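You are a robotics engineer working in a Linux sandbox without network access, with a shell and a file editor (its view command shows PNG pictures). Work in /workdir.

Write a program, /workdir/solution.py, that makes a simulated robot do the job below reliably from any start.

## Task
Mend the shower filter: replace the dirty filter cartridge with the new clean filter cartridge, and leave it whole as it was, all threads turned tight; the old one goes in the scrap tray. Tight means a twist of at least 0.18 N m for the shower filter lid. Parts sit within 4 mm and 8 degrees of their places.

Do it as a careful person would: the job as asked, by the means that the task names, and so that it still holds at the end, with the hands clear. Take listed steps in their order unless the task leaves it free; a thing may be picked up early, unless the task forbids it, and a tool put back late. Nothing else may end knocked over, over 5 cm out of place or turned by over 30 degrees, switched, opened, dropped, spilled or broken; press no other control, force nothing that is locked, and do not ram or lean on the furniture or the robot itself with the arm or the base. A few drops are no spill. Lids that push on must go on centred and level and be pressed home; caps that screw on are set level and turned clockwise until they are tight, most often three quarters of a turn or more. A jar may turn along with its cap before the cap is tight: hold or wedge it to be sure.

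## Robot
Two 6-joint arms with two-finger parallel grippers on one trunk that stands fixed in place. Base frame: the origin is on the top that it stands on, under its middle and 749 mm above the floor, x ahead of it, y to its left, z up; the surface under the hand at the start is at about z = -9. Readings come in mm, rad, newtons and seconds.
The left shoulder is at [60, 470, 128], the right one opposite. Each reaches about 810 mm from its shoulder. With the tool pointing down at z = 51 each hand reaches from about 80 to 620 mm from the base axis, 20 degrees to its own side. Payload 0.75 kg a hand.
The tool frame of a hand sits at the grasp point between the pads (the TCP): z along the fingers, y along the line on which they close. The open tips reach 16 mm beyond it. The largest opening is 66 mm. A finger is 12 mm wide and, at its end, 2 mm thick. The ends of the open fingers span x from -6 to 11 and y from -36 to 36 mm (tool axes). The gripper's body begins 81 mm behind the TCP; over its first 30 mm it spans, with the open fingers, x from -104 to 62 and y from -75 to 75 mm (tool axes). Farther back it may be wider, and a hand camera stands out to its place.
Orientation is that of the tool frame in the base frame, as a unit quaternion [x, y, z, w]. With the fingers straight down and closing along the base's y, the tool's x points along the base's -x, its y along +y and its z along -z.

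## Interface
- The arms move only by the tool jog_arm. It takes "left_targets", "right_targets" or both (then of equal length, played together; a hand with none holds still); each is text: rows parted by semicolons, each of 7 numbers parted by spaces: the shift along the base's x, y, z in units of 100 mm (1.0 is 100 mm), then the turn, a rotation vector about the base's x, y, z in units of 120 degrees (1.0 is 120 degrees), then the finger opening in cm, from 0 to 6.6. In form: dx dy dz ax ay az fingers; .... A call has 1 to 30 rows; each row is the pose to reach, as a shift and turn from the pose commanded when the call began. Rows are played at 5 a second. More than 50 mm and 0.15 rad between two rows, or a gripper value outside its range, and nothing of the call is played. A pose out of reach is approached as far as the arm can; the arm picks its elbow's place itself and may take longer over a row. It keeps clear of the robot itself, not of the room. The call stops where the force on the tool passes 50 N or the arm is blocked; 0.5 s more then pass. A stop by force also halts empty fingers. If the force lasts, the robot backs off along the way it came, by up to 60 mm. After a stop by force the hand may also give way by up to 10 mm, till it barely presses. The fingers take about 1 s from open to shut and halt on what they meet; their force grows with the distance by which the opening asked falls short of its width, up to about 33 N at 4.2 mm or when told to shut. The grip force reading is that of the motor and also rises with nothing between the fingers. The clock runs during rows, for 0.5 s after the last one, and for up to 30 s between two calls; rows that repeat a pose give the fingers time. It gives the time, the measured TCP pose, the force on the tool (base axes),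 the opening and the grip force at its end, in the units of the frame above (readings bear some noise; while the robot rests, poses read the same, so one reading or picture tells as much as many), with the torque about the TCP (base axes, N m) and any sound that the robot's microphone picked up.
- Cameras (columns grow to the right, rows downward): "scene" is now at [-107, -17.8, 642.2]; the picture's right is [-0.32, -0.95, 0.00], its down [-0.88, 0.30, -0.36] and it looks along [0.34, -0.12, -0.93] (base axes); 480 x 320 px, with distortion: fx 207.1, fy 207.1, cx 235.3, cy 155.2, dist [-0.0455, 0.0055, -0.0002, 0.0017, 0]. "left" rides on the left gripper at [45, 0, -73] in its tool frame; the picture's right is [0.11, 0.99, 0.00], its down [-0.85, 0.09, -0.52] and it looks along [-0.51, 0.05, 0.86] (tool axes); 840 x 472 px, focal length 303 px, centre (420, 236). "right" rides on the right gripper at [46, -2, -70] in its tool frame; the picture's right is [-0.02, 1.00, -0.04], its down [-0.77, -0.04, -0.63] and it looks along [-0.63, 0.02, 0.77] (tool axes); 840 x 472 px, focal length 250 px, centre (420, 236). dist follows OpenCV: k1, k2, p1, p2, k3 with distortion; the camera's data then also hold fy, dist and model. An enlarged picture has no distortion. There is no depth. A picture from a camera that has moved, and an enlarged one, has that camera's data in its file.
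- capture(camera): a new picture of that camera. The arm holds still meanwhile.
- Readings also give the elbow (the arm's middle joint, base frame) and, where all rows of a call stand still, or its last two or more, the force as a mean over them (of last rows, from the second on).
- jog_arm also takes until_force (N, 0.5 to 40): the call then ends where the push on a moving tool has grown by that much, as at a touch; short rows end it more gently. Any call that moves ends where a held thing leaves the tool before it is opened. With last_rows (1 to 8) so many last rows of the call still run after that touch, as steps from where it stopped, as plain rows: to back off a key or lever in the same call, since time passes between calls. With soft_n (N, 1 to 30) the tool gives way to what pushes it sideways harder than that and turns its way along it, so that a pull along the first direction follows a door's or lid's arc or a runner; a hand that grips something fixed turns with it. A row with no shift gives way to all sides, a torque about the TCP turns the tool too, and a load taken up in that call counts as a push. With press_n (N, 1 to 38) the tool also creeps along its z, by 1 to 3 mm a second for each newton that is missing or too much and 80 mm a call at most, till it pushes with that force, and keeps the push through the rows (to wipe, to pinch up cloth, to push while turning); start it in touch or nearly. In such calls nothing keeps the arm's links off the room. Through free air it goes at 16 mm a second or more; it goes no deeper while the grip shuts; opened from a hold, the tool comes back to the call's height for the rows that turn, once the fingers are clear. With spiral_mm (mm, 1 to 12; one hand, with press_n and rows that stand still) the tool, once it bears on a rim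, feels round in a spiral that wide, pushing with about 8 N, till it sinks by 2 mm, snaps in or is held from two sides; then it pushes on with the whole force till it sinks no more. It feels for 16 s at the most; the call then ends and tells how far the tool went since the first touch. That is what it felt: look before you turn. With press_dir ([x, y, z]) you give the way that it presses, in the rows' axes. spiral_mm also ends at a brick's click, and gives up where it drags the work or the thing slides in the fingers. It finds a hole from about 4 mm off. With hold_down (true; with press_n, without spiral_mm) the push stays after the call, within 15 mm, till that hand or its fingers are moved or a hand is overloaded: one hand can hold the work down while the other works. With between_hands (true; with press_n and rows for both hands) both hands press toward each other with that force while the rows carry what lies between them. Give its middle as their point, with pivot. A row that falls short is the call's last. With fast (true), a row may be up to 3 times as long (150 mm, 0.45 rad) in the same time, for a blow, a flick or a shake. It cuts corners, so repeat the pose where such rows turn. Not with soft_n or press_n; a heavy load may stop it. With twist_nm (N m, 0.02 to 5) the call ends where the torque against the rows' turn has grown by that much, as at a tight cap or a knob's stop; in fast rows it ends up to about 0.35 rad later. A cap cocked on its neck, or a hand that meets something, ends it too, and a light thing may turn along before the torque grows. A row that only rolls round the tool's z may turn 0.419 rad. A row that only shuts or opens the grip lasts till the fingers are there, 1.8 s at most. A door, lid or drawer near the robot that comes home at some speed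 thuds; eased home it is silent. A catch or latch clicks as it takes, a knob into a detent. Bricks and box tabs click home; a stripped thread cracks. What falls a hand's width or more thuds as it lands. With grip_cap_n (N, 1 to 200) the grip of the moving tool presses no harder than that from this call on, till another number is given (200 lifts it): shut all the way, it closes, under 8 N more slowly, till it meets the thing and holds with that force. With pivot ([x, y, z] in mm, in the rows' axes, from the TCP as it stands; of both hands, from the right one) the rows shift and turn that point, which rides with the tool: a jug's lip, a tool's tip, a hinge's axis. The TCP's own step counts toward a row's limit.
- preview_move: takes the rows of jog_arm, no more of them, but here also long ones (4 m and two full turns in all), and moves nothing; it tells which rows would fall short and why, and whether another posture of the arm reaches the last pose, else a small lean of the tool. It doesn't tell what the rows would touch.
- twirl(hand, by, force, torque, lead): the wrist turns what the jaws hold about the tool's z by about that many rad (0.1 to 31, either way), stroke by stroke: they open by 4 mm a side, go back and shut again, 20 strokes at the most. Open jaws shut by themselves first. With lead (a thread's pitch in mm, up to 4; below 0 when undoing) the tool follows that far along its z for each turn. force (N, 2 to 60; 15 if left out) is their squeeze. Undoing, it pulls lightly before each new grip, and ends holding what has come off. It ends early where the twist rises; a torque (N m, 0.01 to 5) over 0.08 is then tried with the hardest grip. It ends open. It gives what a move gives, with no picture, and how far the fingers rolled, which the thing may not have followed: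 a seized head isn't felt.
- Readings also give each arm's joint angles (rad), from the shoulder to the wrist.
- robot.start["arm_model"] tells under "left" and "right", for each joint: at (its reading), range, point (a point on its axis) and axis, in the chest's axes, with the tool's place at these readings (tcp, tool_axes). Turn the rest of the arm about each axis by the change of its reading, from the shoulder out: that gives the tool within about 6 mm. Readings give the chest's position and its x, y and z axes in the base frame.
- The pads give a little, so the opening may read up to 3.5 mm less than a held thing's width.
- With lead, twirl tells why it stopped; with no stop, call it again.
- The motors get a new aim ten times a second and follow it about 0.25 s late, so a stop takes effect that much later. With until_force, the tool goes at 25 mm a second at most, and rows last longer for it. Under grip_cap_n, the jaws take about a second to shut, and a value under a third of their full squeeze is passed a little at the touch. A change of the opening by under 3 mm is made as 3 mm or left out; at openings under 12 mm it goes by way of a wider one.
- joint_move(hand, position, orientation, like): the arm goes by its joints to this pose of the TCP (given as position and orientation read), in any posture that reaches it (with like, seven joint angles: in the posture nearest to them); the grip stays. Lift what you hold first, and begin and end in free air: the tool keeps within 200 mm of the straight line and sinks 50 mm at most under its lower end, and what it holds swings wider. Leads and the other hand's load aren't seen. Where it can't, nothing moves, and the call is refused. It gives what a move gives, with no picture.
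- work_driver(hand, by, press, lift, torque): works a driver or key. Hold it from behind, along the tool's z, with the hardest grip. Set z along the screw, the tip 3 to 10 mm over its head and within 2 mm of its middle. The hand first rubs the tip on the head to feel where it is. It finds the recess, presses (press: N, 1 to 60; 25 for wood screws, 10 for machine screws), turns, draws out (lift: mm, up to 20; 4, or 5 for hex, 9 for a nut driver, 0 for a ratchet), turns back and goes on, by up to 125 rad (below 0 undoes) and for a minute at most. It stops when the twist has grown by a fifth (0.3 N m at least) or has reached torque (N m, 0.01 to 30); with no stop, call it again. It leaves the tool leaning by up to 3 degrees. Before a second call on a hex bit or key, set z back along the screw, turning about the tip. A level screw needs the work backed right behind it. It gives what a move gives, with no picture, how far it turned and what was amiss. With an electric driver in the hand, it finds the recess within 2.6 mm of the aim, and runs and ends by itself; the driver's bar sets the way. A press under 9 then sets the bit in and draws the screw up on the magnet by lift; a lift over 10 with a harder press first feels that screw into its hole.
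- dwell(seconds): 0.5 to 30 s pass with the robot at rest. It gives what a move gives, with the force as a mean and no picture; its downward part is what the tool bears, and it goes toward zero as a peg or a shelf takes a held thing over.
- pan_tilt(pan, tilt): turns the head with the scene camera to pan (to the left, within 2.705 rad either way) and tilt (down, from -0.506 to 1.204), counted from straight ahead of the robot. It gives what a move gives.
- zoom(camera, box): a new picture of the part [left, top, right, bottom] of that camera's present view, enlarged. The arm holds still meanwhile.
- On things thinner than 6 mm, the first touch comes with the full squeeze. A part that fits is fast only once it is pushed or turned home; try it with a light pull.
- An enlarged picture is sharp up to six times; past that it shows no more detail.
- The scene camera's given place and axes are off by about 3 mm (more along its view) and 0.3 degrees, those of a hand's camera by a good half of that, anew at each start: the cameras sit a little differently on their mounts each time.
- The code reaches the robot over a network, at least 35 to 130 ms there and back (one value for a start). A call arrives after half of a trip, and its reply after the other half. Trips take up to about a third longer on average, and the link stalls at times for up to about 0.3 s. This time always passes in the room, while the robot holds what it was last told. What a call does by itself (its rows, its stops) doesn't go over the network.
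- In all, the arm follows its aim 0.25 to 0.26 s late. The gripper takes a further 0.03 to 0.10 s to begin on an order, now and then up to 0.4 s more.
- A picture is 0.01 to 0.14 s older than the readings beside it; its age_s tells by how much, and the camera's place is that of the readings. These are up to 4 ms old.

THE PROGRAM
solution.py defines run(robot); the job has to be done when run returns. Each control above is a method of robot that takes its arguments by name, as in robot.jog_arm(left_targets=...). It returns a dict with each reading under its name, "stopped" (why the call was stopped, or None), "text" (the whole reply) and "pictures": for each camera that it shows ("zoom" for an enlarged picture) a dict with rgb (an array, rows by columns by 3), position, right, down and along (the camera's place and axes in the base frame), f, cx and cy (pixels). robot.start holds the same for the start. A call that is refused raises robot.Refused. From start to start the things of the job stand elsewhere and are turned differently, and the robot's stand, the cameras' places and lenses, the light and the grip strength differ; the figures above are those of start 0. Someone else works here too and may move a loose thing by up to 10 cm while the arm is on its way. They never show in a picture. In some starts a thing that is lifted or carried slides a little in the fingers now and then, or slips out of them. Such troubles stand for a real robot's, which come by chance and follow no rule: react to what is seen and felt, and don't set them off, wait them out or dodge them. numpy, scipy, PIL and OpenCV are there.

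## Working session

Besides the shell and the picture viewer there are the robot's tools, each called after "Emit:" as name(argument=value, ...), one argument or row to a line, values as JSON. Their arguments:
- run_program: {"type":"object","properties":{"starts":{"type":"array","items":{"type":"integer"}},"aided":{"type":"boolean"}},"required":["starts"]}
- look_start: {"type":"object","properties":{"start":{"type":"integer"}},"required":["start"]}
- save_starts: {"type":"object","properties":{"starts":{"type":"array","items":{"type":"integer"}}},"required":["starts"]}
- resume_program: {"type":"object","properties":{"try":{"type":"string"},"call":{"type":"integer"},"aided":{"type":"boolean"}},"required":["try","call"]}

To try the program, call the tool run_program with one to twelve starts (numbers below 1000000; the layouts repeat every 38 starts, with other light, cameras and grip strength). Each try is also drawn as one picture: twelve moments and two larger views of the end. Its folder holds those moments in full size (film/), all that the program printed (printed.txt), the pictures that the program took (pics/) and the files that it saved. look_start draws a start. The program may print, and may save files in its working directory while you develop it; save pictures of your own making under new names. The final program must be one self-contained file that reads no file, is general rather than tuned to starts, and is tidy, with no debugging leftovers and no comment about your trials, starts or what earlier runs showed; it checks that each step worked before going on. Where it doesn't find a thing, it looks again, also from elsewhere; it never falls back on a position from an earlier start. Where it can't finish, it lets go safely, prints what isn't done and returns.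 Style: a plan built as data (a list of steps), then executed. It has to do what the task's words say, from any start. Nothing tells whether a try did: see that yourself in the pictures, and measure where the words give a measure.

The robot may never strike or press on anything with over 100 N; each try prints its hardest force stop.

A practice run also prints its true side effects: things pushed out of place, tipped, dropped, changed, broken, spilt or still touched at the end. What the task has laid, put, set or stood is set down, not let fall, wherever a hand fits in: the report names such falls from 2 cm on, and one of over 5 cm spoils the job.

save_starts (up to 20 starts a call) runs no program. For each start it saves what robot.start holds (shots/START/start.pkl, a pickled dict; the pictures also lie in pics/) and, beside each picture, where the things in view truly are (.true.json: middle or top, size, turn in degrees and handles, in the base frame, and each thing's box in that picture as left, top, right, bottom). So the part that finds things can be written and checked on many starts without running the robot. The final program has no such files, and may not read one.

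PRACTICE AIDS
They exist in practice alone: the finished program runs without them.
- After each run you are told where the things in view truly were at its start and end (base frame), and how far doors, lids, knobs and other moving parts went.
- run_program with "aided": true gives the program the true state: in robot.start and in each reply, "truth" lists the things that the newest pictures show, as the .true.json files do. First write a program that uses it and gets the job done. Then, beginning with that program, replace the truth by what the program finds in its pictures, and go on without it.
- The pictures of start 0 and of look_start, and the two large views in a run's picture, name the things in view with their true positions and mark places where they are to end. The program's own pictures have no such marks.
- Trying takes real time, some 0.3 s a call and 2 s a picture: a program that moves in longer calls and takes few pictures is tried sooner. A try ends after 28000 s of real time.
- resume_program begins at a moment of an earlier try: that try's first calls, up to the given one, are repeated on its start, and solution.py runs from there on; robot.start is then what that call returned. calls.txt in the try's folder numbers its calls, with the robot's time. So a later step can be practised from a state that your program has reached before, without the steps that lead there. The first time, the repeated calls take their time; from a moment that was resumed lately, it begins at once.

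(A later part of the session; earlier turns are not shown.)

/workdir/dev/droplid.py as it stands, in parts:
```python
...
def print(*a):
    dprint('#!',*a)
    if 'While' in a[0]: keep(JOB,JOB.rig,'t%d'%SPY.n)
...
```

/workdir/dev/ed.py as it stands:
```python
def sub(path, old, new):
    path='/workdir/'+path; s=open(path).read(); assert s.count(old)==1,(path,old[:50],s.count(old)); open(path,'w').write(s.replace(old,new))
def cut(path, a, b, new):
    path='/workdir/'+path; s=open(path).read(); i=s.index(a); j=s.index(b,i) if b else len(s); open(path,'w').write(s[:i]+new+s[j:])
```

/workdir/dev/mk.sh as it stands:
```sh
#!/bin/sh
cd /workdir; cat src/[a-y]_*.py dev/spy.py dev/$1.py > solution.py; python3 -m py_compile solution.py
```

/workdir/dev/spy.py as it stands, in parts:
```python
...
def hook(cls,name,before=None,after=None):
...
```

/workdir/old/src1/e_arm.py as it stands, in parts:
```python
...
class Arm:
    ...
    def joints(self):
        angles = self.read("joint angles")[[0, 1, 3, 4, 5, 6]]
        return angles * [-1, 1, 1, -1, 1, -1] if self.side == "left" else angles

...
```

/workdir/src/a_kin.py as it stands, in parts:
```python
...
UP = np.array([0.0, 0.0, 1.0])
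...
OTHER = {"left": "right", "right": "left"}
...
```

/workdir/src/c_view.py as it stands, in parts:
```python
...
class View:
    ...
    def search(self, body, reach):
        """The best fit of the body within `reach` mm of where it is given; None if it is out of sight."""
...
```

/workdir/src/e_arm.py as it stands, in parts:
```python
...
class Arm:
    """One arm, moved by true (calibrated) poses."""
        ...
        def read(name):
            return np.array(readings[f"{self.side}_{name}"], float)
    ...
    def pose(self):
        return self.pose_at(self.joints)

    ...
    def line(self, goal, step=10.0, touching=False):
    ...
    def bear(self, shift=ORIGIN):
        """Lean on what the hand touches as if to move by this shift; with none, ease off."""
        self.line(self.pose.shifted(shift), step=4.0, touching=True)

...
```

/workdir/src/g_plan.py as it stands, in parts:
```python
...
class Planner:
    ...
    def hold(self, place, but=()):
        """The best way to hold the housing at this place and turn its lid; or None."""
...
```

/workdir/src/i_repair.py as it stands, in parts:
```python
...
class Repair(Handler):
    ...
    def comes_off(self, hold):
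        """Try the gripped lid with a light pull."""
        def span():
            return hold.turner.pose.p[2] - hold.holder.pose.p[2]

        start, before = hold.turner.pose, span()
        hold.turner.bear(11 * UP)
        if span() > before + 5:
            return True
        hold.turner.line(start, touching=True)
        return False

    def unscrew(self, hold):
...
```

View /tmp/m.png

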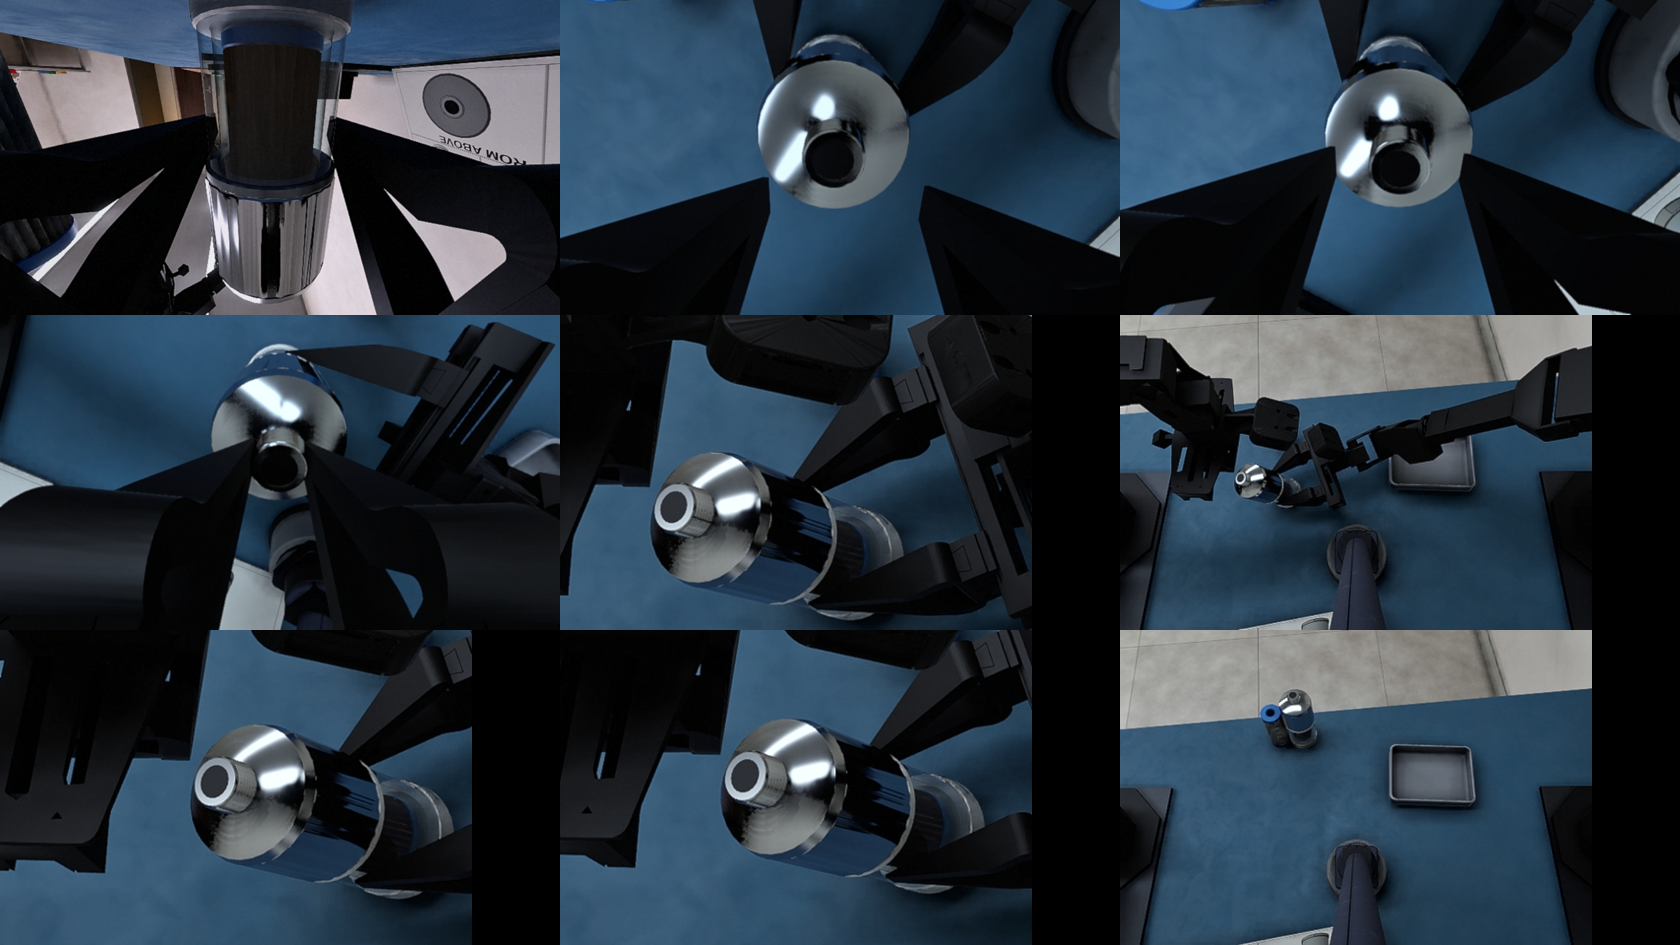

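View /workdir/runs/065_start2026/pics/124_zoom.png

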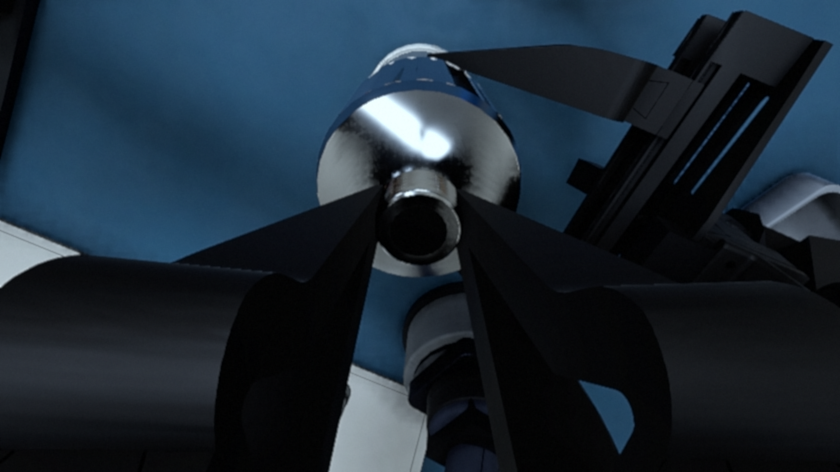

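```bash
cd /workdir && cat dev/res.py && cat dev/spy.py && cat dev/full.py && ls dev
```

```text
def print(*a):
    dprint('#!',*a)
    if 'While' in a[0]: keep(JOB,JOB.rig,'t%d'%SPY.n)
def _wrap(st):
    def act(job):
        global JOB; JOB=job
        dprint('## ',st.act.__name__,SPY.n,SPY.last['t']); keep(job,job.rig,'s%d'%SPY.n); st.act(job)
        if st.act.__name__ in('calibrate','put_lid_on'): showcal(job.calibration)
    return Step(st.aim,act,st.is_done)
PLAN=[_wrap(s) for s in PLAN]
_run=run
def run(robot):
    robot=Spy(robot)
    try: _run(robot)
    except Exception: dprint('#! CRASH',traceback.format_exc()[-900:].replace('\n','\n#'))
    dprint('#= calls',robot.n,'t',robot.last['t'],'cpu %.0f'%__import__('time').process_time())
_R=Repair
def _new(robot):
    globals()['Repair']=_R
    J=restore('/workdir/runs/061_start2022/s238.pkl'); J.rig.robot=robot
    for a in J.arms.values():
        a.take(robot.start); a.aim=forward(a.side,a.joints); a.opening=round(a.width) if a.width>8 else 0.0
        a.glide(a.joints+0.02)
    J.scene.lose(J.scene.lid)
    return J
Repair=_new
hook(Handler,'lay',before=lambda J,p,l,t:f'# lay {p.name} from {J.scene.body(p).middle} {J.scene.body(p).axis} to {l.middle} {l.axis} tilt {t.tilt}')
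hook(Scene,'likeness',after=lambda r,S,c,p,b:f' likeness {r:.2f} {b.middle} {b.axis}')


import builtins, pickle, traceback
np.set_printoptions(precision=1,suppress=True,linewidth=200)
_out=open('out.txt','w')
def dprint(*a): builtins.print(*a,file=_out,flush=True)
class Spy:
    def __init__(s,robot):
        global SPY; SPY=s
        s.r=robot; s.start=robot.start; s.Refused=robot.Refused; s.n=0; s.last=robot.start; s.T={}; s.shown={}
        s.note(robot.start)
    def note(s,r):
        for t in r.get('truth',[]):
            if 'centre' in t: s.T[t['name'].replace('shower filter ','').split()[0]]=t
        o=''
        for k,t in s.T.items():
            v='%d,%d,%d y%d t%d'%(*t['centre'],t['yaw'],t['tilt'])
            if s.shown.get(k)!=v: s.shown[k]=v; o+=f' | {k[:5]} {v}'
        return o
    def __getattr__(s,name):
        def f(**k):
            try: r=getattr(s.r,name)(**k); s.n+=1
            except s.Refused as e: s.n+=1; dprint('#! REFUSED',s.n,np.round(k.get('like',0),1)); raise
            if 't' in r: s.last=r
            o=f'  {s.n} {name[:4]} '+' '.join(f'{a}={np.round(b,2) if isinstance(b,(float,list)) else b}' for a,b in k.items() if 'targets' not in a and a not in('box','like','orientation'))
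            for h in ('left','right'):
                if h+'_targets' in k:
                    rows=k[h+'_targets'].split(';'); w=np.array(rows[-1].split(),float); o+='%s n%d d(%.1f %.1f %.1f) r%.0f'%(h[0].upper(),len(rows),*w[:3]*100,np.linalg.norm(w[3:6])*120)
                    if 't' in r: o+=' > (%.1f %.1f %.1f) q%.2f F(%.0f %.0f %.0f) T%.2f w%.1f'%(*r[h+'_position'],r[h+'_joint angles'][6],*r[h+'_ft_force'],r[h+'_wrist_torque'][2],r[h+'_gripper_width'])
            ex={a:b for a,b in r.items() if a not in s.KEYS and 'allow' not in a and 'mean' not in a and 'times' not in a and not a.startswith(('left_','right_'))}
            if r['stopped']: o+=f' STOP {r["stopped"]}'
            if ex: o+=f' EXTRA {ex}'
            dprint(o+s.note(r))
            return r
        return f
    KEYS={'stopped','text','t','chest position','chest axes','head pan, tilt','pictures','truth','taken','arm_model','stops so far'}

def keep(obj,rig,name='state'):
    r=rig.robot; rig.robot=None
    def flat(o,seen):
        for g in ('CARTRIDGE','LID','EMPTY_HOUSING','OPEN_FILTER','CLOSED_FILTER'):
            if o is globals()[g]: return ('G',g)
        if isinstance(o,(list,tuple)) and not hasattr(o,'_fields'): return ('L',type(o).__name__,[flat(x,seen) for x in o])
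        if isinstance(o,dict): return ('D',{k:flat(v,seen) for k,v in o.items()})
        if hasattr(o,'__dict__') and type(o).__name__ in globals():
            if id(o) in seen: return ('R',id(o))
            seen[id(o)]=o; return ('O',type(o).__name__,id(o),{k:flat(v,seen) for k,v in o.__dict__.items() if k not in('rgb','dx','dy')})
        return ('V',o)
    pickle.dump(flat(obj,{}),open(name+'.pkl','wb')); rig.robot=r
def restore(path):
    def build(f,seen):
        if f[0]=='G': return globals()[f[1]]
        if f[0]=='L': return (list if f[1]=='list' else tuple)([build(x,seen) for x in f[2]])
        if f[0]=='D': return {k:build(v,seen) for k,v in f[1].items()}
        if f[0]=='R': return seen[f[1]]
        if f[0]=='O':
            o=object.__new__(globals()[f[1]]); seen[f[2]]=o
            o.__dict__.update({k:build(v,seen) for k,v in f[3].items()}); return o
        return f[1]
    return build(pickle.load(open(path,'rb')),{})

def hook(cls,name,before=None,after=None):
    if not hasattr(cls,name): return
    f=getattr(cls,name)
    def g(*a,**k):
        if before: dprint(before(*a,**k))
        r=f(*a,**k)
        if after: dprint(after(r,*a,**k))
        return r
    setattr(cls,name,g)
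def terr(S,part,body=None):
    k={'filter':'housing'}.get(part.name,part.name.split()[0]); t=SPY.T.get(k)
    if not t or not part.known: return ''
    b=body or S.body(part); c=b.at(39) if k=='housing' else b.middle
    return ' err %s'%(c-t['centre'])
_fit=View.fit
def _f(s,*a,**k):
    global LASTFIT; r=_fit(s,*a,**k); LASTFIT='none' if r is None else 'q%.2f pl%.1f~%.1f'%(r.quality,r.body.play,r.play_sd); return r
View.fit=_f
_search=View.search; REC=open('fits.pkl','wb')
def _se(s,b,reach):
    global LASTFIT; r=_search(s,b,reach); LASTFIT='none' if r is None else 'q%.2f pl%.1f~%.1f'%(r.quality,r.body.play,r.play_sd)
    record(s,b,reach,r and r.body); return r
def record(s,b,reach,r):
    nm=lambda b:b and ([g for g in ('CARTRIDGE','LID','EMPTY_HOUSING','OPEN_FILTER','CLOSED_FILTER') if b.shape is globals()[g]][0],b.foot,b.axis,b.scale,b.play)
    pickle.dump(dict(n=SPY.n,cam=s.camera,jpg=cv2.imencode('.jpg',s.rgb.astype(np.uint8),[1,97,cv2.IMWRITE_JPEG_SAMPLING_FACTOR,cv2.IMWRITE_JPEG_SAMPLING_FACTOR_444])[1],f=s.f,c=s.centre,joints=s.joints,rp=(s.read_pose.p,s.read_pose.R),tc=(s.to_camera.p,s.to_camera.R),
        bl=[(x.pose.p,x.pose.R,x.half,x.is_round) for x in s.blockers],b=nm(b),reach=reach,r=nm(r),T=dict(SPY.T)),REC); REC.flush()
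View.search=_se
_refit=View.refit
def _re(s,b,tool):
    global LASTFIT; r=_refit(s,b,tool); LASTFIT='none' if r is None else 'q%.2f'%r.quality
    record(s,b,(tool.p,tool.R),r and r.body); return r
View.refit=_re
_su=Calibration.surprise; SU=[]
def _s(s,x): r=_su(s,x); SU.append(round(r,1)); return r
Calibration.surprise=_s
def _sight(r,S,cam,part,*a,**k):
    o=f' sight {cam} {part.name} {r} {LASTFIT} su{SU}'+terr(S,S.whole(part)); SU.clear(); return o
hook(Scene,'sight',after=_sight)
hook(Scene,'find',after=lambda r,S,cam,part,**k:f'# find {cam} {part.name} {r}'+terr(S,part))
hook(Scene,'review',after=lambda r,S:'# review MOVED' if r else ' review ok')
hook(Scene,'check_grip',after=lambda r,S,p:f' grip {p.name} {LASTFIT} top{p.body.top} ax{np.degrees(p.body.axis[:2])}'+terr(S,p))
hook(Handler,'lower',after=lambda r,J,p,l:f'# lower {p.name} {r:.1f}'+terr(J.scene,p))
hook(Handler,'pick',before=lambda J,p,t:f'# pick {p.name} {t.arm.side} tilt {t.tilt}')
hook(Repair,'hold_housing',before=lambda J,h:f'# hold {h.holder.side} range {h.most-h.least:.1f}')
hook(Repair,'grip_lid',after=lambda r,J,h,az:f' regrip {LASTFIT} play {(J.scene.lid.raised-LID_SEAT)*J.calibration.scale:.1f}')
hook(Repair,'comes_off',after=lambda r,J,a:f'# comes_off {r}')
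hook(Repair,'release_housing',after=lambda r,J:f'# released {LASTFIT}')
TW=[]; _tw=Repair.twist
def _t(s,a): r=_tw(s,a); TW.append(int(100*r)); return r
Repair.twist=_t
def _res(r,J,h): o=f'# resists {r:.2f} wide {h.wide} idle {np.mean(J.idle_twists):.2f} {TW}'; TW.clear(); return o
hook(Repair,'wring',after=_res)
def showcal(c):
    sd=np.sqrt(np.diag(c.spread))
    dprint('# table %.1f~%.1f scale %.3f'%(c.table,sd[0],c.scale),*['%s %s~%s'%(h[0],np.degrees(c.x[c.OFFSETS[h]]),np.degrees(sd[c.OFFSETS[h]])) for h in SIDES])
hook(Handler,'lay',before=lambda J,p,l,t:f'#! LAY {p.name} from {J.scene.body(p).middle} {J.scene.body(p).axis} to {l.middle} {l.axis} tilt {t.tilt}')
hook(Scene,'likeness',after=lambda r,S,c,p,b:f' likeness {r:.2f} {b.middle} {b.axis}')
def print(*a):
    dprint('#!',*a)
    if 'While' in a[0]: keep(JOB,JOB.rig,'t%d'%SPY.n)
def _wrap(st):
    def act(job):
        global JOB; JOB=job
        dprint('## ',st.act.__name__,SPY.n,SPY.last['t']); keep(job,job.rig,'s%d'%SPY.n); st.act(job)
        if st.act.__name__ in('calibrate','put_lid_on'): showcal(job.calibration)
    return Step(st.aim,act,st.is_done)
PLAN=[_wrap(s) for s in PLAN]
_run=run
def run(robot):
    robot=Spy(robot)
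    try: _run(robot)
    except Exception: dprint('#! CRASH',traceback.format_exc()[-900:].replace('\n','\n#'))
    dprint('#= calls',robot.n,'t',robot.last['t'],'cpu %.0f'%__import__('time').process_time())
afresh.py
base.py
carve.py
ctl.py
ctl2.py
ctl3.py
ctl4.py
drop.py
drop_.py
droplid.py
ed.py
exp1.py
exp10.py
exp11.py
exp12.py
exp2.py
exp3.py
exp4.py
exp5.py
exp6.py
exp7.py
exp8.py
exp9.py
fake.py
fake_.py
falseq.py
fitk.py
fitk2.py
full.py
fullp.py
kin.py
leaf.py
lib.py
lint.py
lose.py
lose_.py
m0.png
m12.png
m24.png
m36.png
maps.pkl
mk.sh
mont.py
nk.py
pl1.py
pl2.py
pl3.py
pr.sh
probe.py
rep.py
res.py
seg.sh
showfit.py
spy.py
st.py
survey.pkl
sv0.py
sv1.py
sv2.py
t1.py
t10.py
t11.py
t2.py
t3.py
t4.py
t5.py
t6.py
t7.py
t8.py
t9.py
t_008_zoom.png
t_048_right.png
t_091_left.png
t_143_left.png
tab.py
tex1.py
v.png
wide.py
zerr.py
```

```bash
cd /workdir && cat > solution.py <<'E'
def run(robot):
    s=robot.start
    for k in ('t','left_position','left_orientation','left_ft_force','left_wrist_torque','left_gripper_width','right_position','right_orientation','right_ft_force','right_gripper_width','right_grip_force'): print(k,s.get(k))
    r=robot.capture(camera='scene')
    for t in r.get('truth',[]):
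        if 'centre' in t: print(t['name'],t['centre'],t['yaw'],t['tilt'])
E
```

```text
(no output)
```

Emit:
resume_program(
  try="065_start2026",
  call=100,
  aided=true,
)

```text
start 2026: the program ran to its end; ended at 124 s after 1 calls; force stops 0; side effects: sf body is still touched; sf lid is still touched; picture: runs/066_start2026/film.png
truly, at the start (base frame, mm): shower filter housing middle [132.0, 137.0, 32.0], turned 74.0 degrees; clean filter cartridge middle [238.0, 145.0, 41.0], turned -79.0 degrees; shower filter lid middle [132.0, 137.0, 96.0], turned 74.0 degrees; dirty filter cartridge middle [132.0, 137.0, 55.0], turned 74.0 degrees; scrap tray top [189.0, -146.0, -4.0], turned 88.0 degrees; scrap tray middle [189.0, -146.0, 6.0], turned 88.0 degrees
truly, at the end (base frame, mm): shower filter housing middle [134.0, 139.0, 32.0], turned 73.0 degrees; clean filter cartridge middle [238.0, 145.0, 41.0], turned -79.0 degrees; shower filter lid middle [134.0, 139.0, 96.0], turned 73.0 degrees; dirty filter cartridge middle [133.0, 139.0, 55.0], turned 74.0 degrees; scrap tray top [189.0, -146.0, -4.0], turned 88.0 degrees; scrap tray middle [189.0, -146.0, 6.0], turned 88.0 degrees; leaflet middle [-202.0, 149.0, 118.0], turned 100.0 degrees
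t 124.3
left_position [130.8, 136.6, 135.7]
left_orientation [0.904, -0.428, 0.0, 0.001]
left_ft_force [-1.3, 3.6, -3.3]
left_wrist_torque [-0.16, -0.1, 0.08]
left_gripper_width 18.6
right_position [147.6, 131.3, 44.3]
right_orientation [0.633, -0.469, -0.493, -0.369]
right_ft_force [-2.4, -7.1, 5.1]
right_gripper_width 52.7
right_grip_force 31.0
shower filter housing [134.0, 139.0, 32.0] 73.0 0
clean filter cartridge [238.0, 145.0, 41.0] -79.0 0
shower filter lid [134.0, 139.0, 96.0] 73.0 0
scrap tray [189.0, -146.0, 6.0] 88.0 0
leaflet [-202.0, 149.0, 118.0] 100.0 0
```

Emit:
resume_program(
  try="065_start2026",
  call=102,
  aided=true,
)

```text
start 2026: the program ran to its end; ended at 126 s after 1 calls; force stops 0; side effects: sf body is still touched; sf lid is still touched; picture: runs/067_start2026/film.png
truly, at the start (base frame, mm): shower filter housing middle [132.0, 137.0, 32.0], turned 74.0 degrees; clean filter cartridge middle [238.0, 145.0, 41.0], turned -79.0 degrees; shower filter lid middle [132.0, 137.0, 96.0], turned 74.0 degrees; dirty filter cartridge middle [132.0, 137.0, 55.0], turned 74.0 degrees; scrap tray top [189.0, -146.0, -4.0], turned 88.0 degrees; scrap tray middle [189.0, -146.0, 6.0], turned 88.0 degrees
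truly, at the end (base frame, mm): shower filter housing middle [133.0, 139.0, 32.0], turned 74.0 degrees; clean filter cartridge middle [238.0, 145.0, 41.0], turned -79.0 degrees; shower filter lid middle [133.0, 140.0, 97.0], turned 74.0 degrees; dirty filter cartridge middle [133.0, 139.0, 56.0], turned 74.0 degrees; scrap tray top [189.0, -146.0, -4.0], turned 88.0 degrees; scrap tray middle [189.0, -146.0, 6.0], turned 88.0 degrees; leaflet middle [-202.0, 149.0, 118.0], turned 100.0 degrees
t 126.4
left_position [128.3, 135.1, 136.2]
left_orientation [0.952, 0.307, -0.001, 0.002]
left_ft_force [-2.1, 5.0, -4.3]
left_wrist_torque [-0.28, 0.0, -0.3]
left_gripper_width 18.9
right_position [147.1, 131.6, 44.4]
right_orientation [0.634, -0.468, -0.493, -0.369]
right_ft_force [-2.0, -5.6, 4.0]
right_gripper_width 52.7
right_grip_force 31.0
shower filter housing [133.0, 139.0, 32.0] 74.0 1
clean filter cartridge [238.0, 145.0, 41.0] -79.0 0
shower filter lid [133.0, 140.0, 97.0] 74.0 1
dirty filter cartridge [133.0, 139.0, 56.0] 74.0 1
scrap tray [189.0, -146.0, 6.0] 88.0 0
leaflet [-202.0, 149.0, 118.0] 100.0 0
```

Emit:
resume_program(
  try="065_start2026",
  call=103,
  aided=true,
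)

```text
start 2026: the program ran to its end; ended at 128 s after 1 calls; force stops 0; side effects: sf body is still touched; sf lid is still touched; picture: runs/068_start2026/film.png
truly, at the start (base frame, mm): shower filter housing middle [132.0, 137.0, 32.0], turned 74.0 degrees; clean filter cartridge middle [238.0, 145.0, 41.0], turned -79.0 degrees; shower filter lid middle [132.0, 137.0, 96.0], turned 74.0 degrees; dirty filter cartridge middle [132.0, 137.0, 55.0], turned 74.0 degrees; scrap tray top [189.0, -146.0, -4.0], turned 88.0 degrees; scrap tray middle [189.0, -146.0, 6.0], turned 88.0 degrees
truly, at the end (base frame, mm): shower filter housing middle [133.0, 142.0, 40.0], turned 74.0 degrees; clean filter cartridge middle [238.0, 145.0, 41.0], turned -79.0 degrees; shower filter lid middle [133.0, 142.0, 104.0], turned 74.0 degrees; dirty filter cartridge middle [133.0, 142.0, 63.0], turned 74.0 degrees; scrap tray top [189.0, -146.0, -4.0], turned 88.0 degrees; scrap tray middle [189.0, -146.0, 6.0], turned 88.0 degrees; leaflet middle [-202.0, 149.0, 118.0], turned 100.0 degrees
t 127.8
left_position [128.6, 136.4, 143.5]
left_orientation [0.951, 0.311, 0.001, -0.007]
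left_ft_force [0.1, 0.4, -10.9]
left_wrist_torque [-0.25, 0.06, 0.01]
left_gripper_width 18.6
right_position [147.5, 133.2, 46.6]
right_orientation [0.633, -0.466, -0.494, -0.372]
right_ft_force [-1.2, -2.0, 4.5]
right_gripper_width 52.7
right_grip_force 31.1
shower filter housing [133.0, 142.0, 40.0] 74.0 0
clean filter cartridge [238.0, 145.0, 41.0] -79.0 0
shower filter lid [133.0, 142.0, 104.0] 74.0 0
dirty filter cartridge [133.0, 142.0, 63.0] 74.0 0
scrap tray [189.0, -146.0, 6.0] 88.0 0
leaflet [-202.0, 149.0, 118.0] 100.0 0
```

```bash
cd /workdir && ls runs | sed 's/_start.*//' | uniq -c | tail -22 | tr '\n' ' '; f=$(ls runs/05[0-9]_*/out.txt | tail -1); echo $f; grep -n -B4 -A3 "comes_off" $f | cut -c1-170 | head -50
```

```text
     12 047      12 048       4 049       4 050       6 051      12 052      12 053      12 054       3 055      12 056       4 057       4 058      12 059      12 060       1 061       1 062      10 063      10 064      12 065       1 066       1 067       1 068 runs/059_start2011/out.txt
223-  180 jog_ L n2 d(0.0 0.0 0.2) r34 > (102.6 -9.6 147.6) q1.79 F(-0 5 1) T-0.15 w18.2 | lid 102,-2,104 y165 t1
224-  181 jog_ L n2 d(0.0 0.0 0.2) r34 > (101.8 -9.0 147.9) q2.39 F(-0 3 1) T-0.14 w18.2 | lid 102,-2,104 y-160 t1
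225-  182 jog_ L n4 d(0.2 3.1 14.2) r1 > (102.1 -7.0 150.6) q2.39 F(-0 7 -13) T0.03 w18.2 | housi 101,1,40 y45 t1 | lid 102,0,107 y-160 t1 | dirty 102,1,62 y45 t1
226-  183 jog_ L n2 d(-2.3 1.7 -15.8) r1 > (101.2 -8.0 147.9) q2.40 F(1 -9 4) T0.08 w18.2 | housi 101,-1,37 y46 t1 | lid 102,-1,104 y-160 t1 | dirty 102,-1,59 y46 t1
227:# comes_off False
228-  184 jog_ L n2 d(1.7 -0.3 -1.5) r1 > (101.2 -8.0 147.9) q2.40 F(0 -1 1) T0.02 w18.2
229-  185 jog_ L n3 d(0.0 0.0 0.0) r0 > (101.0 -8.0 147.9) q2.40 F(-0 0 0) T0.01 w40.2
230-  186 jog_ L n3 d(-0.2 -0.5 22.3) r1 > (101.0 -7.5 159.7) q2.40 F(-0 1 -4) T0.05 w40.2
--
240-  195 jog_ L n2 d(0.0 0.0 0.2) r34 > (103.3 -8.3 148.2) q1.78 F(0 3 2) T-0.13 w18.2 | lid 102,-2,105 y-92 t1 | dirty 101,-1,59 y46 t1
241-  196 jog_ L n2 d(0.0 0.0 0.2) r34 > (102.2 -7.9 148.2) q2.38 F(1 -1 5) T-0.18 w18.2 | housi 101,-2,37 y46 t1 | lid 101,-2,105 y-57 t1 | dirty 101,-2,59 y46 t1
242-  197 jog_ L n4 d(3.3 3.0 16.4) r0 > (102.5 -5.1 152.9) q2.39 F(1 11 -15) T0.04 w18.2 | housi 101,2,41 y46 t1 | lid 101,1,110 y-57 t1 | dirty 101,2,64 y46 t1
243-  198 jog_ L n2 d(-2.3 1.4 -19.7) r1 > (102.2 -7.2 148.4) q2.38 F(1 -10 7) T0.14 w18.2 | housi 102,-1,37 y46 t1 | lid 102,-2,105 y-57 t1 | dirty 102,-1,59 y46 t1
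244:# comes_off False
245-  199 jog_ L n2 d(2.3 -0.3 2.5) r1 > (102.1 -7.2 148.4) q2.38 F(1 -9 3) T0.01 w18.2
246-  200 jog_ L n3 d(0.0 0.0 0.0) r0 > (102.0 -7.5 148.3) q2.38 F(-0 -2 -1) T0.03 w40.2 | lid 102,-1,105 y-57 t1
247-  201 jog_ L n3 d(-0.1 -0.7 22.2) r1 > (101.8 -7.7 163.2) q2.38 F(0 0 -5) T0.04 w40.2
--
255-  208 jog_ L n2 d(0.0 0.0 0.2) r34 > (101.6 -8.6 147.0) q1.79 F(-0 6 1) T-0.15 w18.2 | lid 102,-1,105 y11 t1
256-  209 jog_ L n2 d(0.0 0.0 0.2) r34 > (101.2 -8.4 147.2) q2.39 F(0 6 2) T-0.15 w18.2 | lid 102,-1,106 y45 t1
257-  210 jog_ L n4 d(-0.0 3.2 17.9) r1 > (101.4 -6.4 151.7) q2.40 F(-1 11 -15) T-0.02 w18.2 | housi 101,3,41 y46 t1 | lid 102,1,110 y45 t1 | dirty 101,2,64 y46 t1
258-  211 jog_ L n2 d(-0.2 1.9 -15.8) r1 > (101.3 -8.2 147.3) q2.39 F(0 -10 3) T0.14 w18.2 | housi 102,0,37 y46 t1 | lid 102,-1,106 y45 t1 | dirty 102,-1,59 y46 t1
259:# comes_off False
260-  212 jog_ L n2 d(0.2 -1.3 -1.4) r0 > (101.3 -8.2 147.3) q2.39 F(-0 -4 4) T0.13 w18.2
261-  213 jog_ L n3 d(0.0 0.0 0.0) r0 > (101.4 -9.3 147.3) q2.39 F(-0 -4 1) T0.05 w40.2
262-  214 jog_ L n4 d(0.2 -1.3 24.1) r1 > (101.1 -9.5 162.5) q2.39 F(-1 1 -5) T0.04 w40.2
--
269-  220 jog_ L n2 d(0.0 0.0 0.2) r35 > (102.4 -9.2 148.9) q1.18 F(-1 12 -4) T-0.14 w18.1 | lid 102,-1,106 y79 t1
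270-  221 jog_ L n2 d(0.0 0.0 0.2) r35 > (102.6 -8.2 149.0) q1.78 F(-1 12 -2) T-0.12 w18.1 | lid 102,-1,106 y113 t1
271-  222 jog_ L n2 d(0.0 0.0 0.2) r35 > (102.1 -7.9 148.8) q2.39 F(0 9 0) T-0.12 w18.1 | lid 102,-2,106 y148 t1 | dirty 102,-1,59 y46 t1
272-  223 jog_ L n4 d(0.5 4.0 17.7) r1 > (101.4 -7.0 157.7) q2.39 F(0 1 -6) T0.09 w18.1 | lid 101,0,115 y148 t1
273:# comes_off True
274-  224 jog_ L n8 d(-0.7 1.4 31.6) r1 > (101.3 -6.6 198.6) q2.39 F(-1 10 -5) T0.03 w18.1 | lid 101,0,156 y148 t1 | dirty 102,0,59 y46 t1
275-  225 zoom camera=left
276- grip lid q0.64 top[ 2.5 -0.1  5.2] ax[ 0.3 -0.4] err [-3.1 -3.6 -2.2]
```

Emit:
resume_program(
  try="065_start2026",
  call=117,
  aided=true,
)

```text
start 2026: the program ran to its end; ended at 150 s after 1 calls; force stops 0; side effects: sf lid is still touched; picture: runs/069_start2026/film.png
truly, at the start (base frame, mm): shower filter housing middle [132.0, 137.0, 32.0], turned 74.0 degrees; clean filter cartridge middle [238.0, 145.0, 41.0], turned -79.0 degrees; shower filter lid middle [132.0, 137.0, 96.0], turned 74.0 degrees; dirty filter cartridge middle [132.0, 137.0, 55.0], turned 74.0 degrees; scrap tray top [189.0, -146.0, -4.0], turned 88.0 degrees; scrap tray middle [189.0, -146.0, 6.0], turned 88.0 degrees
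truly, at the end (base frame, mm): shower filter housing middle [106.0, 102.0, 32.0], turned 71.0 degrees; clean filter cartridge middle [238.0, 145.0, 41.0], turned -79.0 degrees; shower filter lid middle [106.0, 102.0, 96.0], turned 71.0 degrees; dirty filter cartridge middle [107.0, 103.0, 55.0], turned 70.0 degrees; scrap tray middle [189.0, -146.0, 6.0], turned 88.0 degrees; leaflet middle [-202.0, 149.0, 118.0], turned 100.0 degrees
t 150.2
left_position [97.4, 170.7, 245.5]
left_orientation [0.705, 0.709, -0.015, 0.008]
left_ft_force [-1.1, 0.0, -6.1]
left_wrist_torque [-0.12, 0.08, 0.08]
left_gripper_width 40.0
right_position [110.3, 105.8, 72.6]
right_orientation [0.649, -0.416, -0.522, -0.366]
right_ft_force [1.9, 9.7, -5.7]
right_gripper_width 65.7
right_grip_force 0.3
shower filter housing [106.0, 102.0, 32.0] 71.0 0
clean filter cartridge [238.0, 145.0, 41.0] -79.0 0
shower filter lid [106.0, 102.0, 96.0] 71.0 0
dirty filter cartridge [107.0, 103.0, 55.0] 70.0 0
scrap tray [189.0, -146.0, 6.0] 88.0 0
leaflet [-202.0, 149.0, 118.0] 100.0 0
```

```bash
cd /workdir && python3 - <<'E'
import glob,re,numpy as np
T=[];F=[]
for f in sorted(glob.glob('runs/0[4-6]*/out.txt')):
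    L=open(f).read().split('\n')
    for i,l in enumerate(L):
        if l.startswith('# comes_off'):
            ok='True' in l
            js=[x for x in L[max(0,i-6):i] if ' jog_ ' in x]
            z=[float(re.search(r'> \(\S+ \S+ (\S+)\)',x).group(1)) for x in js]
            fz=[float(re.search(r'F\(\S+ \S+ (\S+)\)',x).group(1)) for x in js]
            if ok: T.append((z[-1]-z[-2],fz[-1]-fz[-2],f))
            elif len(z)>2: F.append((z[-2]-z[-3],fz[-2]-fz[-3],f))
for n,A in (('true',T),('false',F)):
    a=np.array([x[:2] for x in A]); print(n,len(a),np.percentile(a[:,0],[0,1,5,25,50,75,95,99,100]).round(1),np.percentile(a[:,1],[0,5,50,95,100]))
print(sorted(F)[-8:]); print(sorted(T)[:5])
E
cat src/b_parts.py | head -70
```

```text
true 136 [ 5.5  5.5  7.1  8.5  9.2 10.1 11.4 13.9 15.4] [-10.  -8.  -5.  -1.   0.]
false 131 [2.1 2.5 2.9 4.1 4.5 5.1 6.2 7.3 7.6] [-20.  -19.  -14.   -9.5  -8. ]
[(6.100000000000023, -13.0, 'runs/059_start2002/out.txt'), (6.199999999999989, -16.0, 'runs/046_start43/out.txt'), (6.300000000000011, -12.0, 'runs/046_start43/out.txt'), (6.599999999999994, -13.0, 'runs/047_start43/out.txt'), (6.900000000000006, -8.0, 'runs/047_start53/out.txt'), (7.0, -15.0, 'runs/063_start2003/out.txt'), (7.400000000000006, -14.0, 'runs/047_start43/out.txt'), (7.600000000000023, -13.0, 'runs/064_start2003/out.txt')]
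[(5.5, -7.0, 'runs/043_start36/out.txt'), (5.5, -6.0, 'runs/041_start27/out.txt'), (5.5, -5.0, 'runs/051_start27/out.txt'), (5.599999999999994, -3.0, 'runs/047_start61/out.txt'), (6.100000000000023, -5.0, 'runs/044_start1/out.txt')]
# --------------------------------------------------------------- the parts
# Proportions in mm at scale 1; the scale itself is measured at run time.

CARTRIDGE_R, CARTRIDGE_H, CAP_H = 18.5, 95.0, 4.8
HOUSING_R, HOUSING_H, WALL_R, FLOOR_H = 28.0, 78.0, 26.8, 14.0
COLLAR_LOW, LID_SEAT, NECK_R, BORE_R = 62.2, 66.4, 24.4, 22.4
LID_R, LID_H, NIPPLE_R, NIPPLE_H = 28.5, 70.0, 10.0, 13.0
LID_SLOPES = (0.0, 0.31, 0.9)   # of a fallen lid that rests on its wall, its bevel, or its shoulder and nipple


@dataclass(frozen=True, eq=False)
class Shape:
    """A round part, described by the edges that it shows."""
    profile: tuple      # (height, radius) of what is opaque
    circles: tuple      # (radius, height)
    walls: tuple        # (radius, from, to)
    panes: tuple = ()   # (radius, from, to) of what is see-through
    loose_above: float = math.inf   # what lies above this height may stand a little higher

    @property
    def height(self):
        return self.profile[-1][0]

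    @property
    def radius(self):
        return max(r for _, r in self.profile)

    def topped(self, other, z, join):
        """This shape up to the height `join`, and from there on another one that stands at height z."""
        return Shape(tuple((h, r) for h, r in self.profile if h <= join) + ((join, other.profile[0][1]),)
                     + tuple((h + z, r) for h, r in other.profile[1:]),
                     tuple((r, h) for r, h in self.circles if h <= join)
                     + tuple((r, h + z) for r, h in other.circles if h + z > join + 1),
                     self.walls + tuple((r, max(a + z, join + 1), b + z) for r, a, b in other.walls),
                     self.panes, join + 1)


CARTRIDGE = Shape(
    ((0, CARTRIDGE_R), (CARTRIDGE_H, CARTRIDGE_R)),
    ((CARTRIDGE_R, 0.4), (CARTRIDGE_R, CAP_H), (CARTRIDGE_R, CARTRIDGE_H - CAP_H),
     (CARTRIDGE_R, CARTRIDGE_H - 0.4), (9.0, CARTRIDGE_H), (9.0, 0.0)),
    ((18.1, CAP_H, CARTRIDGE_H - CAP_H),))
LID = Shape(
    ((0, LID_R), (47.0, LID_R), (52.0, 26.8), (LID_H - NIPPLE_H, NIPPLE_R), (LID_H, NIPPLE_R)),
    ((LID_R, 0.4), (LID_R, 47.0), (26.8, 52.0), (9.6, LID_H), (6.0, LID_H)),
    ((LID_R, 1.0, 47.0), (NIPPLE_R, LID_H - NIPPLE_H, LID_H)))
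EMPTY_HOUSING = Shape(
    ((0, HOUSING_R), (FLOOR_H, HOUSING_R), (FLOOR_H, 0), (COLLAR_LOW, 0), (COLLAR_LOW, HOUSING_R),
     (LID_SEAT, HOUSING_R), (LID_SEAT, NECK_R), (HOUSING_H, NECK_R)),
    ((HOUSING_R, 0.5), (HOUSING_R, FLOOR_H - 0.4), (HOUSING_R, COLLAR_LOW), (HOUSING_R, LID_SEAT - 0.3),
     (NECK_R, HOUSING_H), (BORE_R, HOUSING_H)),
    ((HOUSING_R, 1.0, FLOOR_H),),
    ((WALL_R, FLOOR_H, COLLAR_LOW),))
FULL_HOUSING = Shape(
    tuple((h, max(r, CARTRIDGE_R)) for h, r in EMPTY_HOUSING.profile),
    EMPTY_HOUSING.circles + ((CARTRIDGE_R, FLOOR_H + 0.2),),
    EMPTY_HOUSING.walls + ((18.1, FLOOR_H + CAP_H, COLLAR_LOW),),
    EMPTY_HOUSING.panes)
OPEN_FILTER = FULL_HOUSING.topped(CARTRIDGE, FLOOR_H, HOUSING_H)
CLOSED_FILTER = FULL_HOUSING.topped(LID, LID_SEAT, LID_SEAT)


@dataclass(frozen=True, eq=False)
class Body:
    """A shape at a place: the middle of its foot, and its axis."""
    shape: Shape
    foot: np.ndarray
    axis: np.ndarray
    scale: float
    play: float = 0.0   # how far its loose upper part stands high
```

View /workdir/runs/065_start2034/film.png

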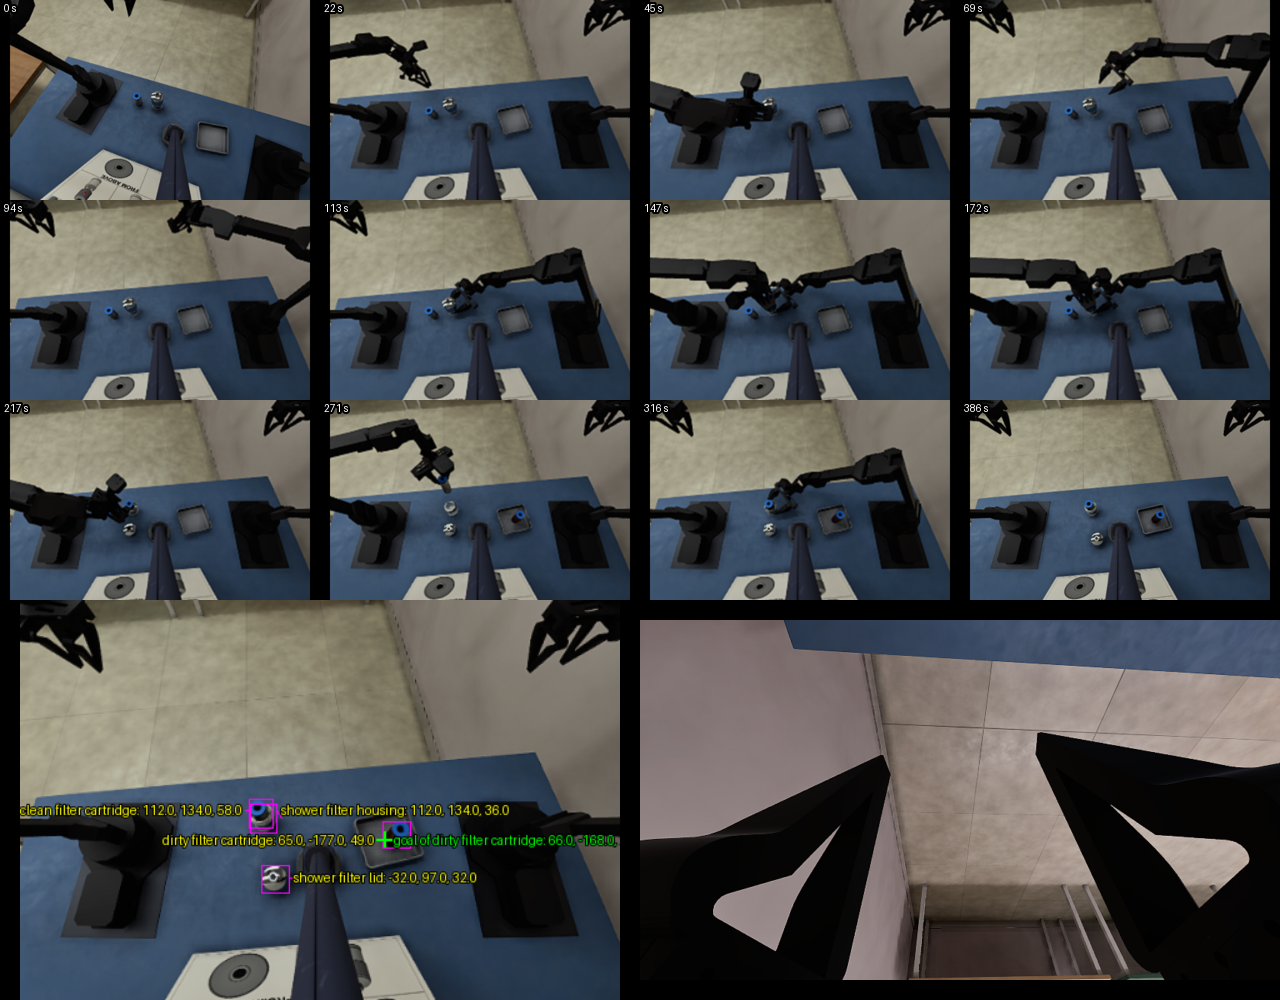

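```bash
cd /workdir && cat runs/065_start2034/printed.txt && python3 - <<'E'
import sys; sys.path.insert(0,'dev')
from ed import *
cut_old='''        """Try the gripped lid with a light pull."""
        def span():
            return hold.turner.pose.p[2] - hold.holder.pose.p[2]

        start, before = hold.turner.pose, span()
        hold.turner.bear(11 * UP)
        if span() > before + 5:
            return True
        hold.turner.line(start, touching=True)
        return False
'''
new='''        """Try the gripped lid with light pulls: the hands have to part by more than the play in their joints."""
        def span():
            return hold.turner.pose.p[2] - hold.holder.pose.p[2]

        start, before = hold.turner.pose, span()
        for parting in (4.5, 11.5):
            hold.turner.bear(11 * UP)
            if span() < before + parting:
                hold.turner.line(start, step=6.0, touching=True)
                return False
        return True
'''
sub('src/i_repair.py',cut_old,new)
sub('dev/spy.py',"hook(Repair,'comes_off',after=lambda r,J,a:f'# comes_off {r}')","""SP=[]; _bear=Arm.bear
def _b(s,*a):
    sp=lambda:s.pose.p[2]-s.rig.arms[OTHER[s.side]].pose.p[2]
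    b=sp(); _bear(s,*a); SP.append(round(sp()-b,1))
Arm.bear=_b
hook(Repair,'comes_off',before=lambda J,a:SP.clear() or ' pull',after=lambda r,J,a:f'# comes_off {r} {SP}')""")
E
sh dev/mk.sh full; cat dev/st.py; cat dev/t11.py
```

```text
While trying to set the lid level on its thread: the lid is not where it was.
While trying to set the lid level on its thread: no arm can move the lid.
While trying to set the lid level on its thread: no arm can move the lid.
While trying to set the lid level on its thread: no arm can move the lid.
While trying to set the lid level on its thread: no arm can move the lid.
While trying to set the lid level on its thread: no arm can move the lid.
While trying to set the lid level on its thread: no arm can move the lid.
While trying to set the lid level on its thread: no arm can move the lid.
Not done: set the lid level on its thread; turn the lid tight; stand the filter back where it was; clear the hands and look the work over.
exec(open('/workdir/dev/lib.py').read())
import time
_s=open('/workdir/dev/spy.py').read(); exec(_s[_s.index('def restore'):_s.index('def hook')])
exec(open('/workdir/dev/st.py').read())
for run in sys.argv[2:]:
    pk=sorted(glob.glob(f'runs/{run}/t*.pkl'),key=lambda f:int(f.split('/t')[-1][:-4]))[-1]
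    J=restore(pk); S,P=J.scene,J.planner; part=getattr(S,sys.argv[1]); c=S.body(part); print(run,c.middle,c.axis,P.caution,[(b.pose.p,b.half) for b in S.boards])
    obs=P.obstacles((part,))
    for side,arm in J.arms.items():
        o=''
        for tilt in LYING_TILTS+CROSSWISE_TILTS:
            for az in math.atan2(c.axis[1],c.axis[0])+np.array([0,math.pi]):
                pose=stance(grip_on(c,tilt),c,az)
                if pose.R[2,2]>0: continue
                op=opening_for(part.shape,abs(tilt)>90)
                js=[arm.solve(p) for p in (pose,pose.backed(45),pose.shifted(22*UP))]
                o+=f' {tilt}:'+('--' if any(j is None for j in js) else '%.0f'%min(P.room_in(arm,j,op,obs) for j in js)+('j' if min(travel_left(j) for j in js)<.03 else ''))
        print(' ',side,o)
```

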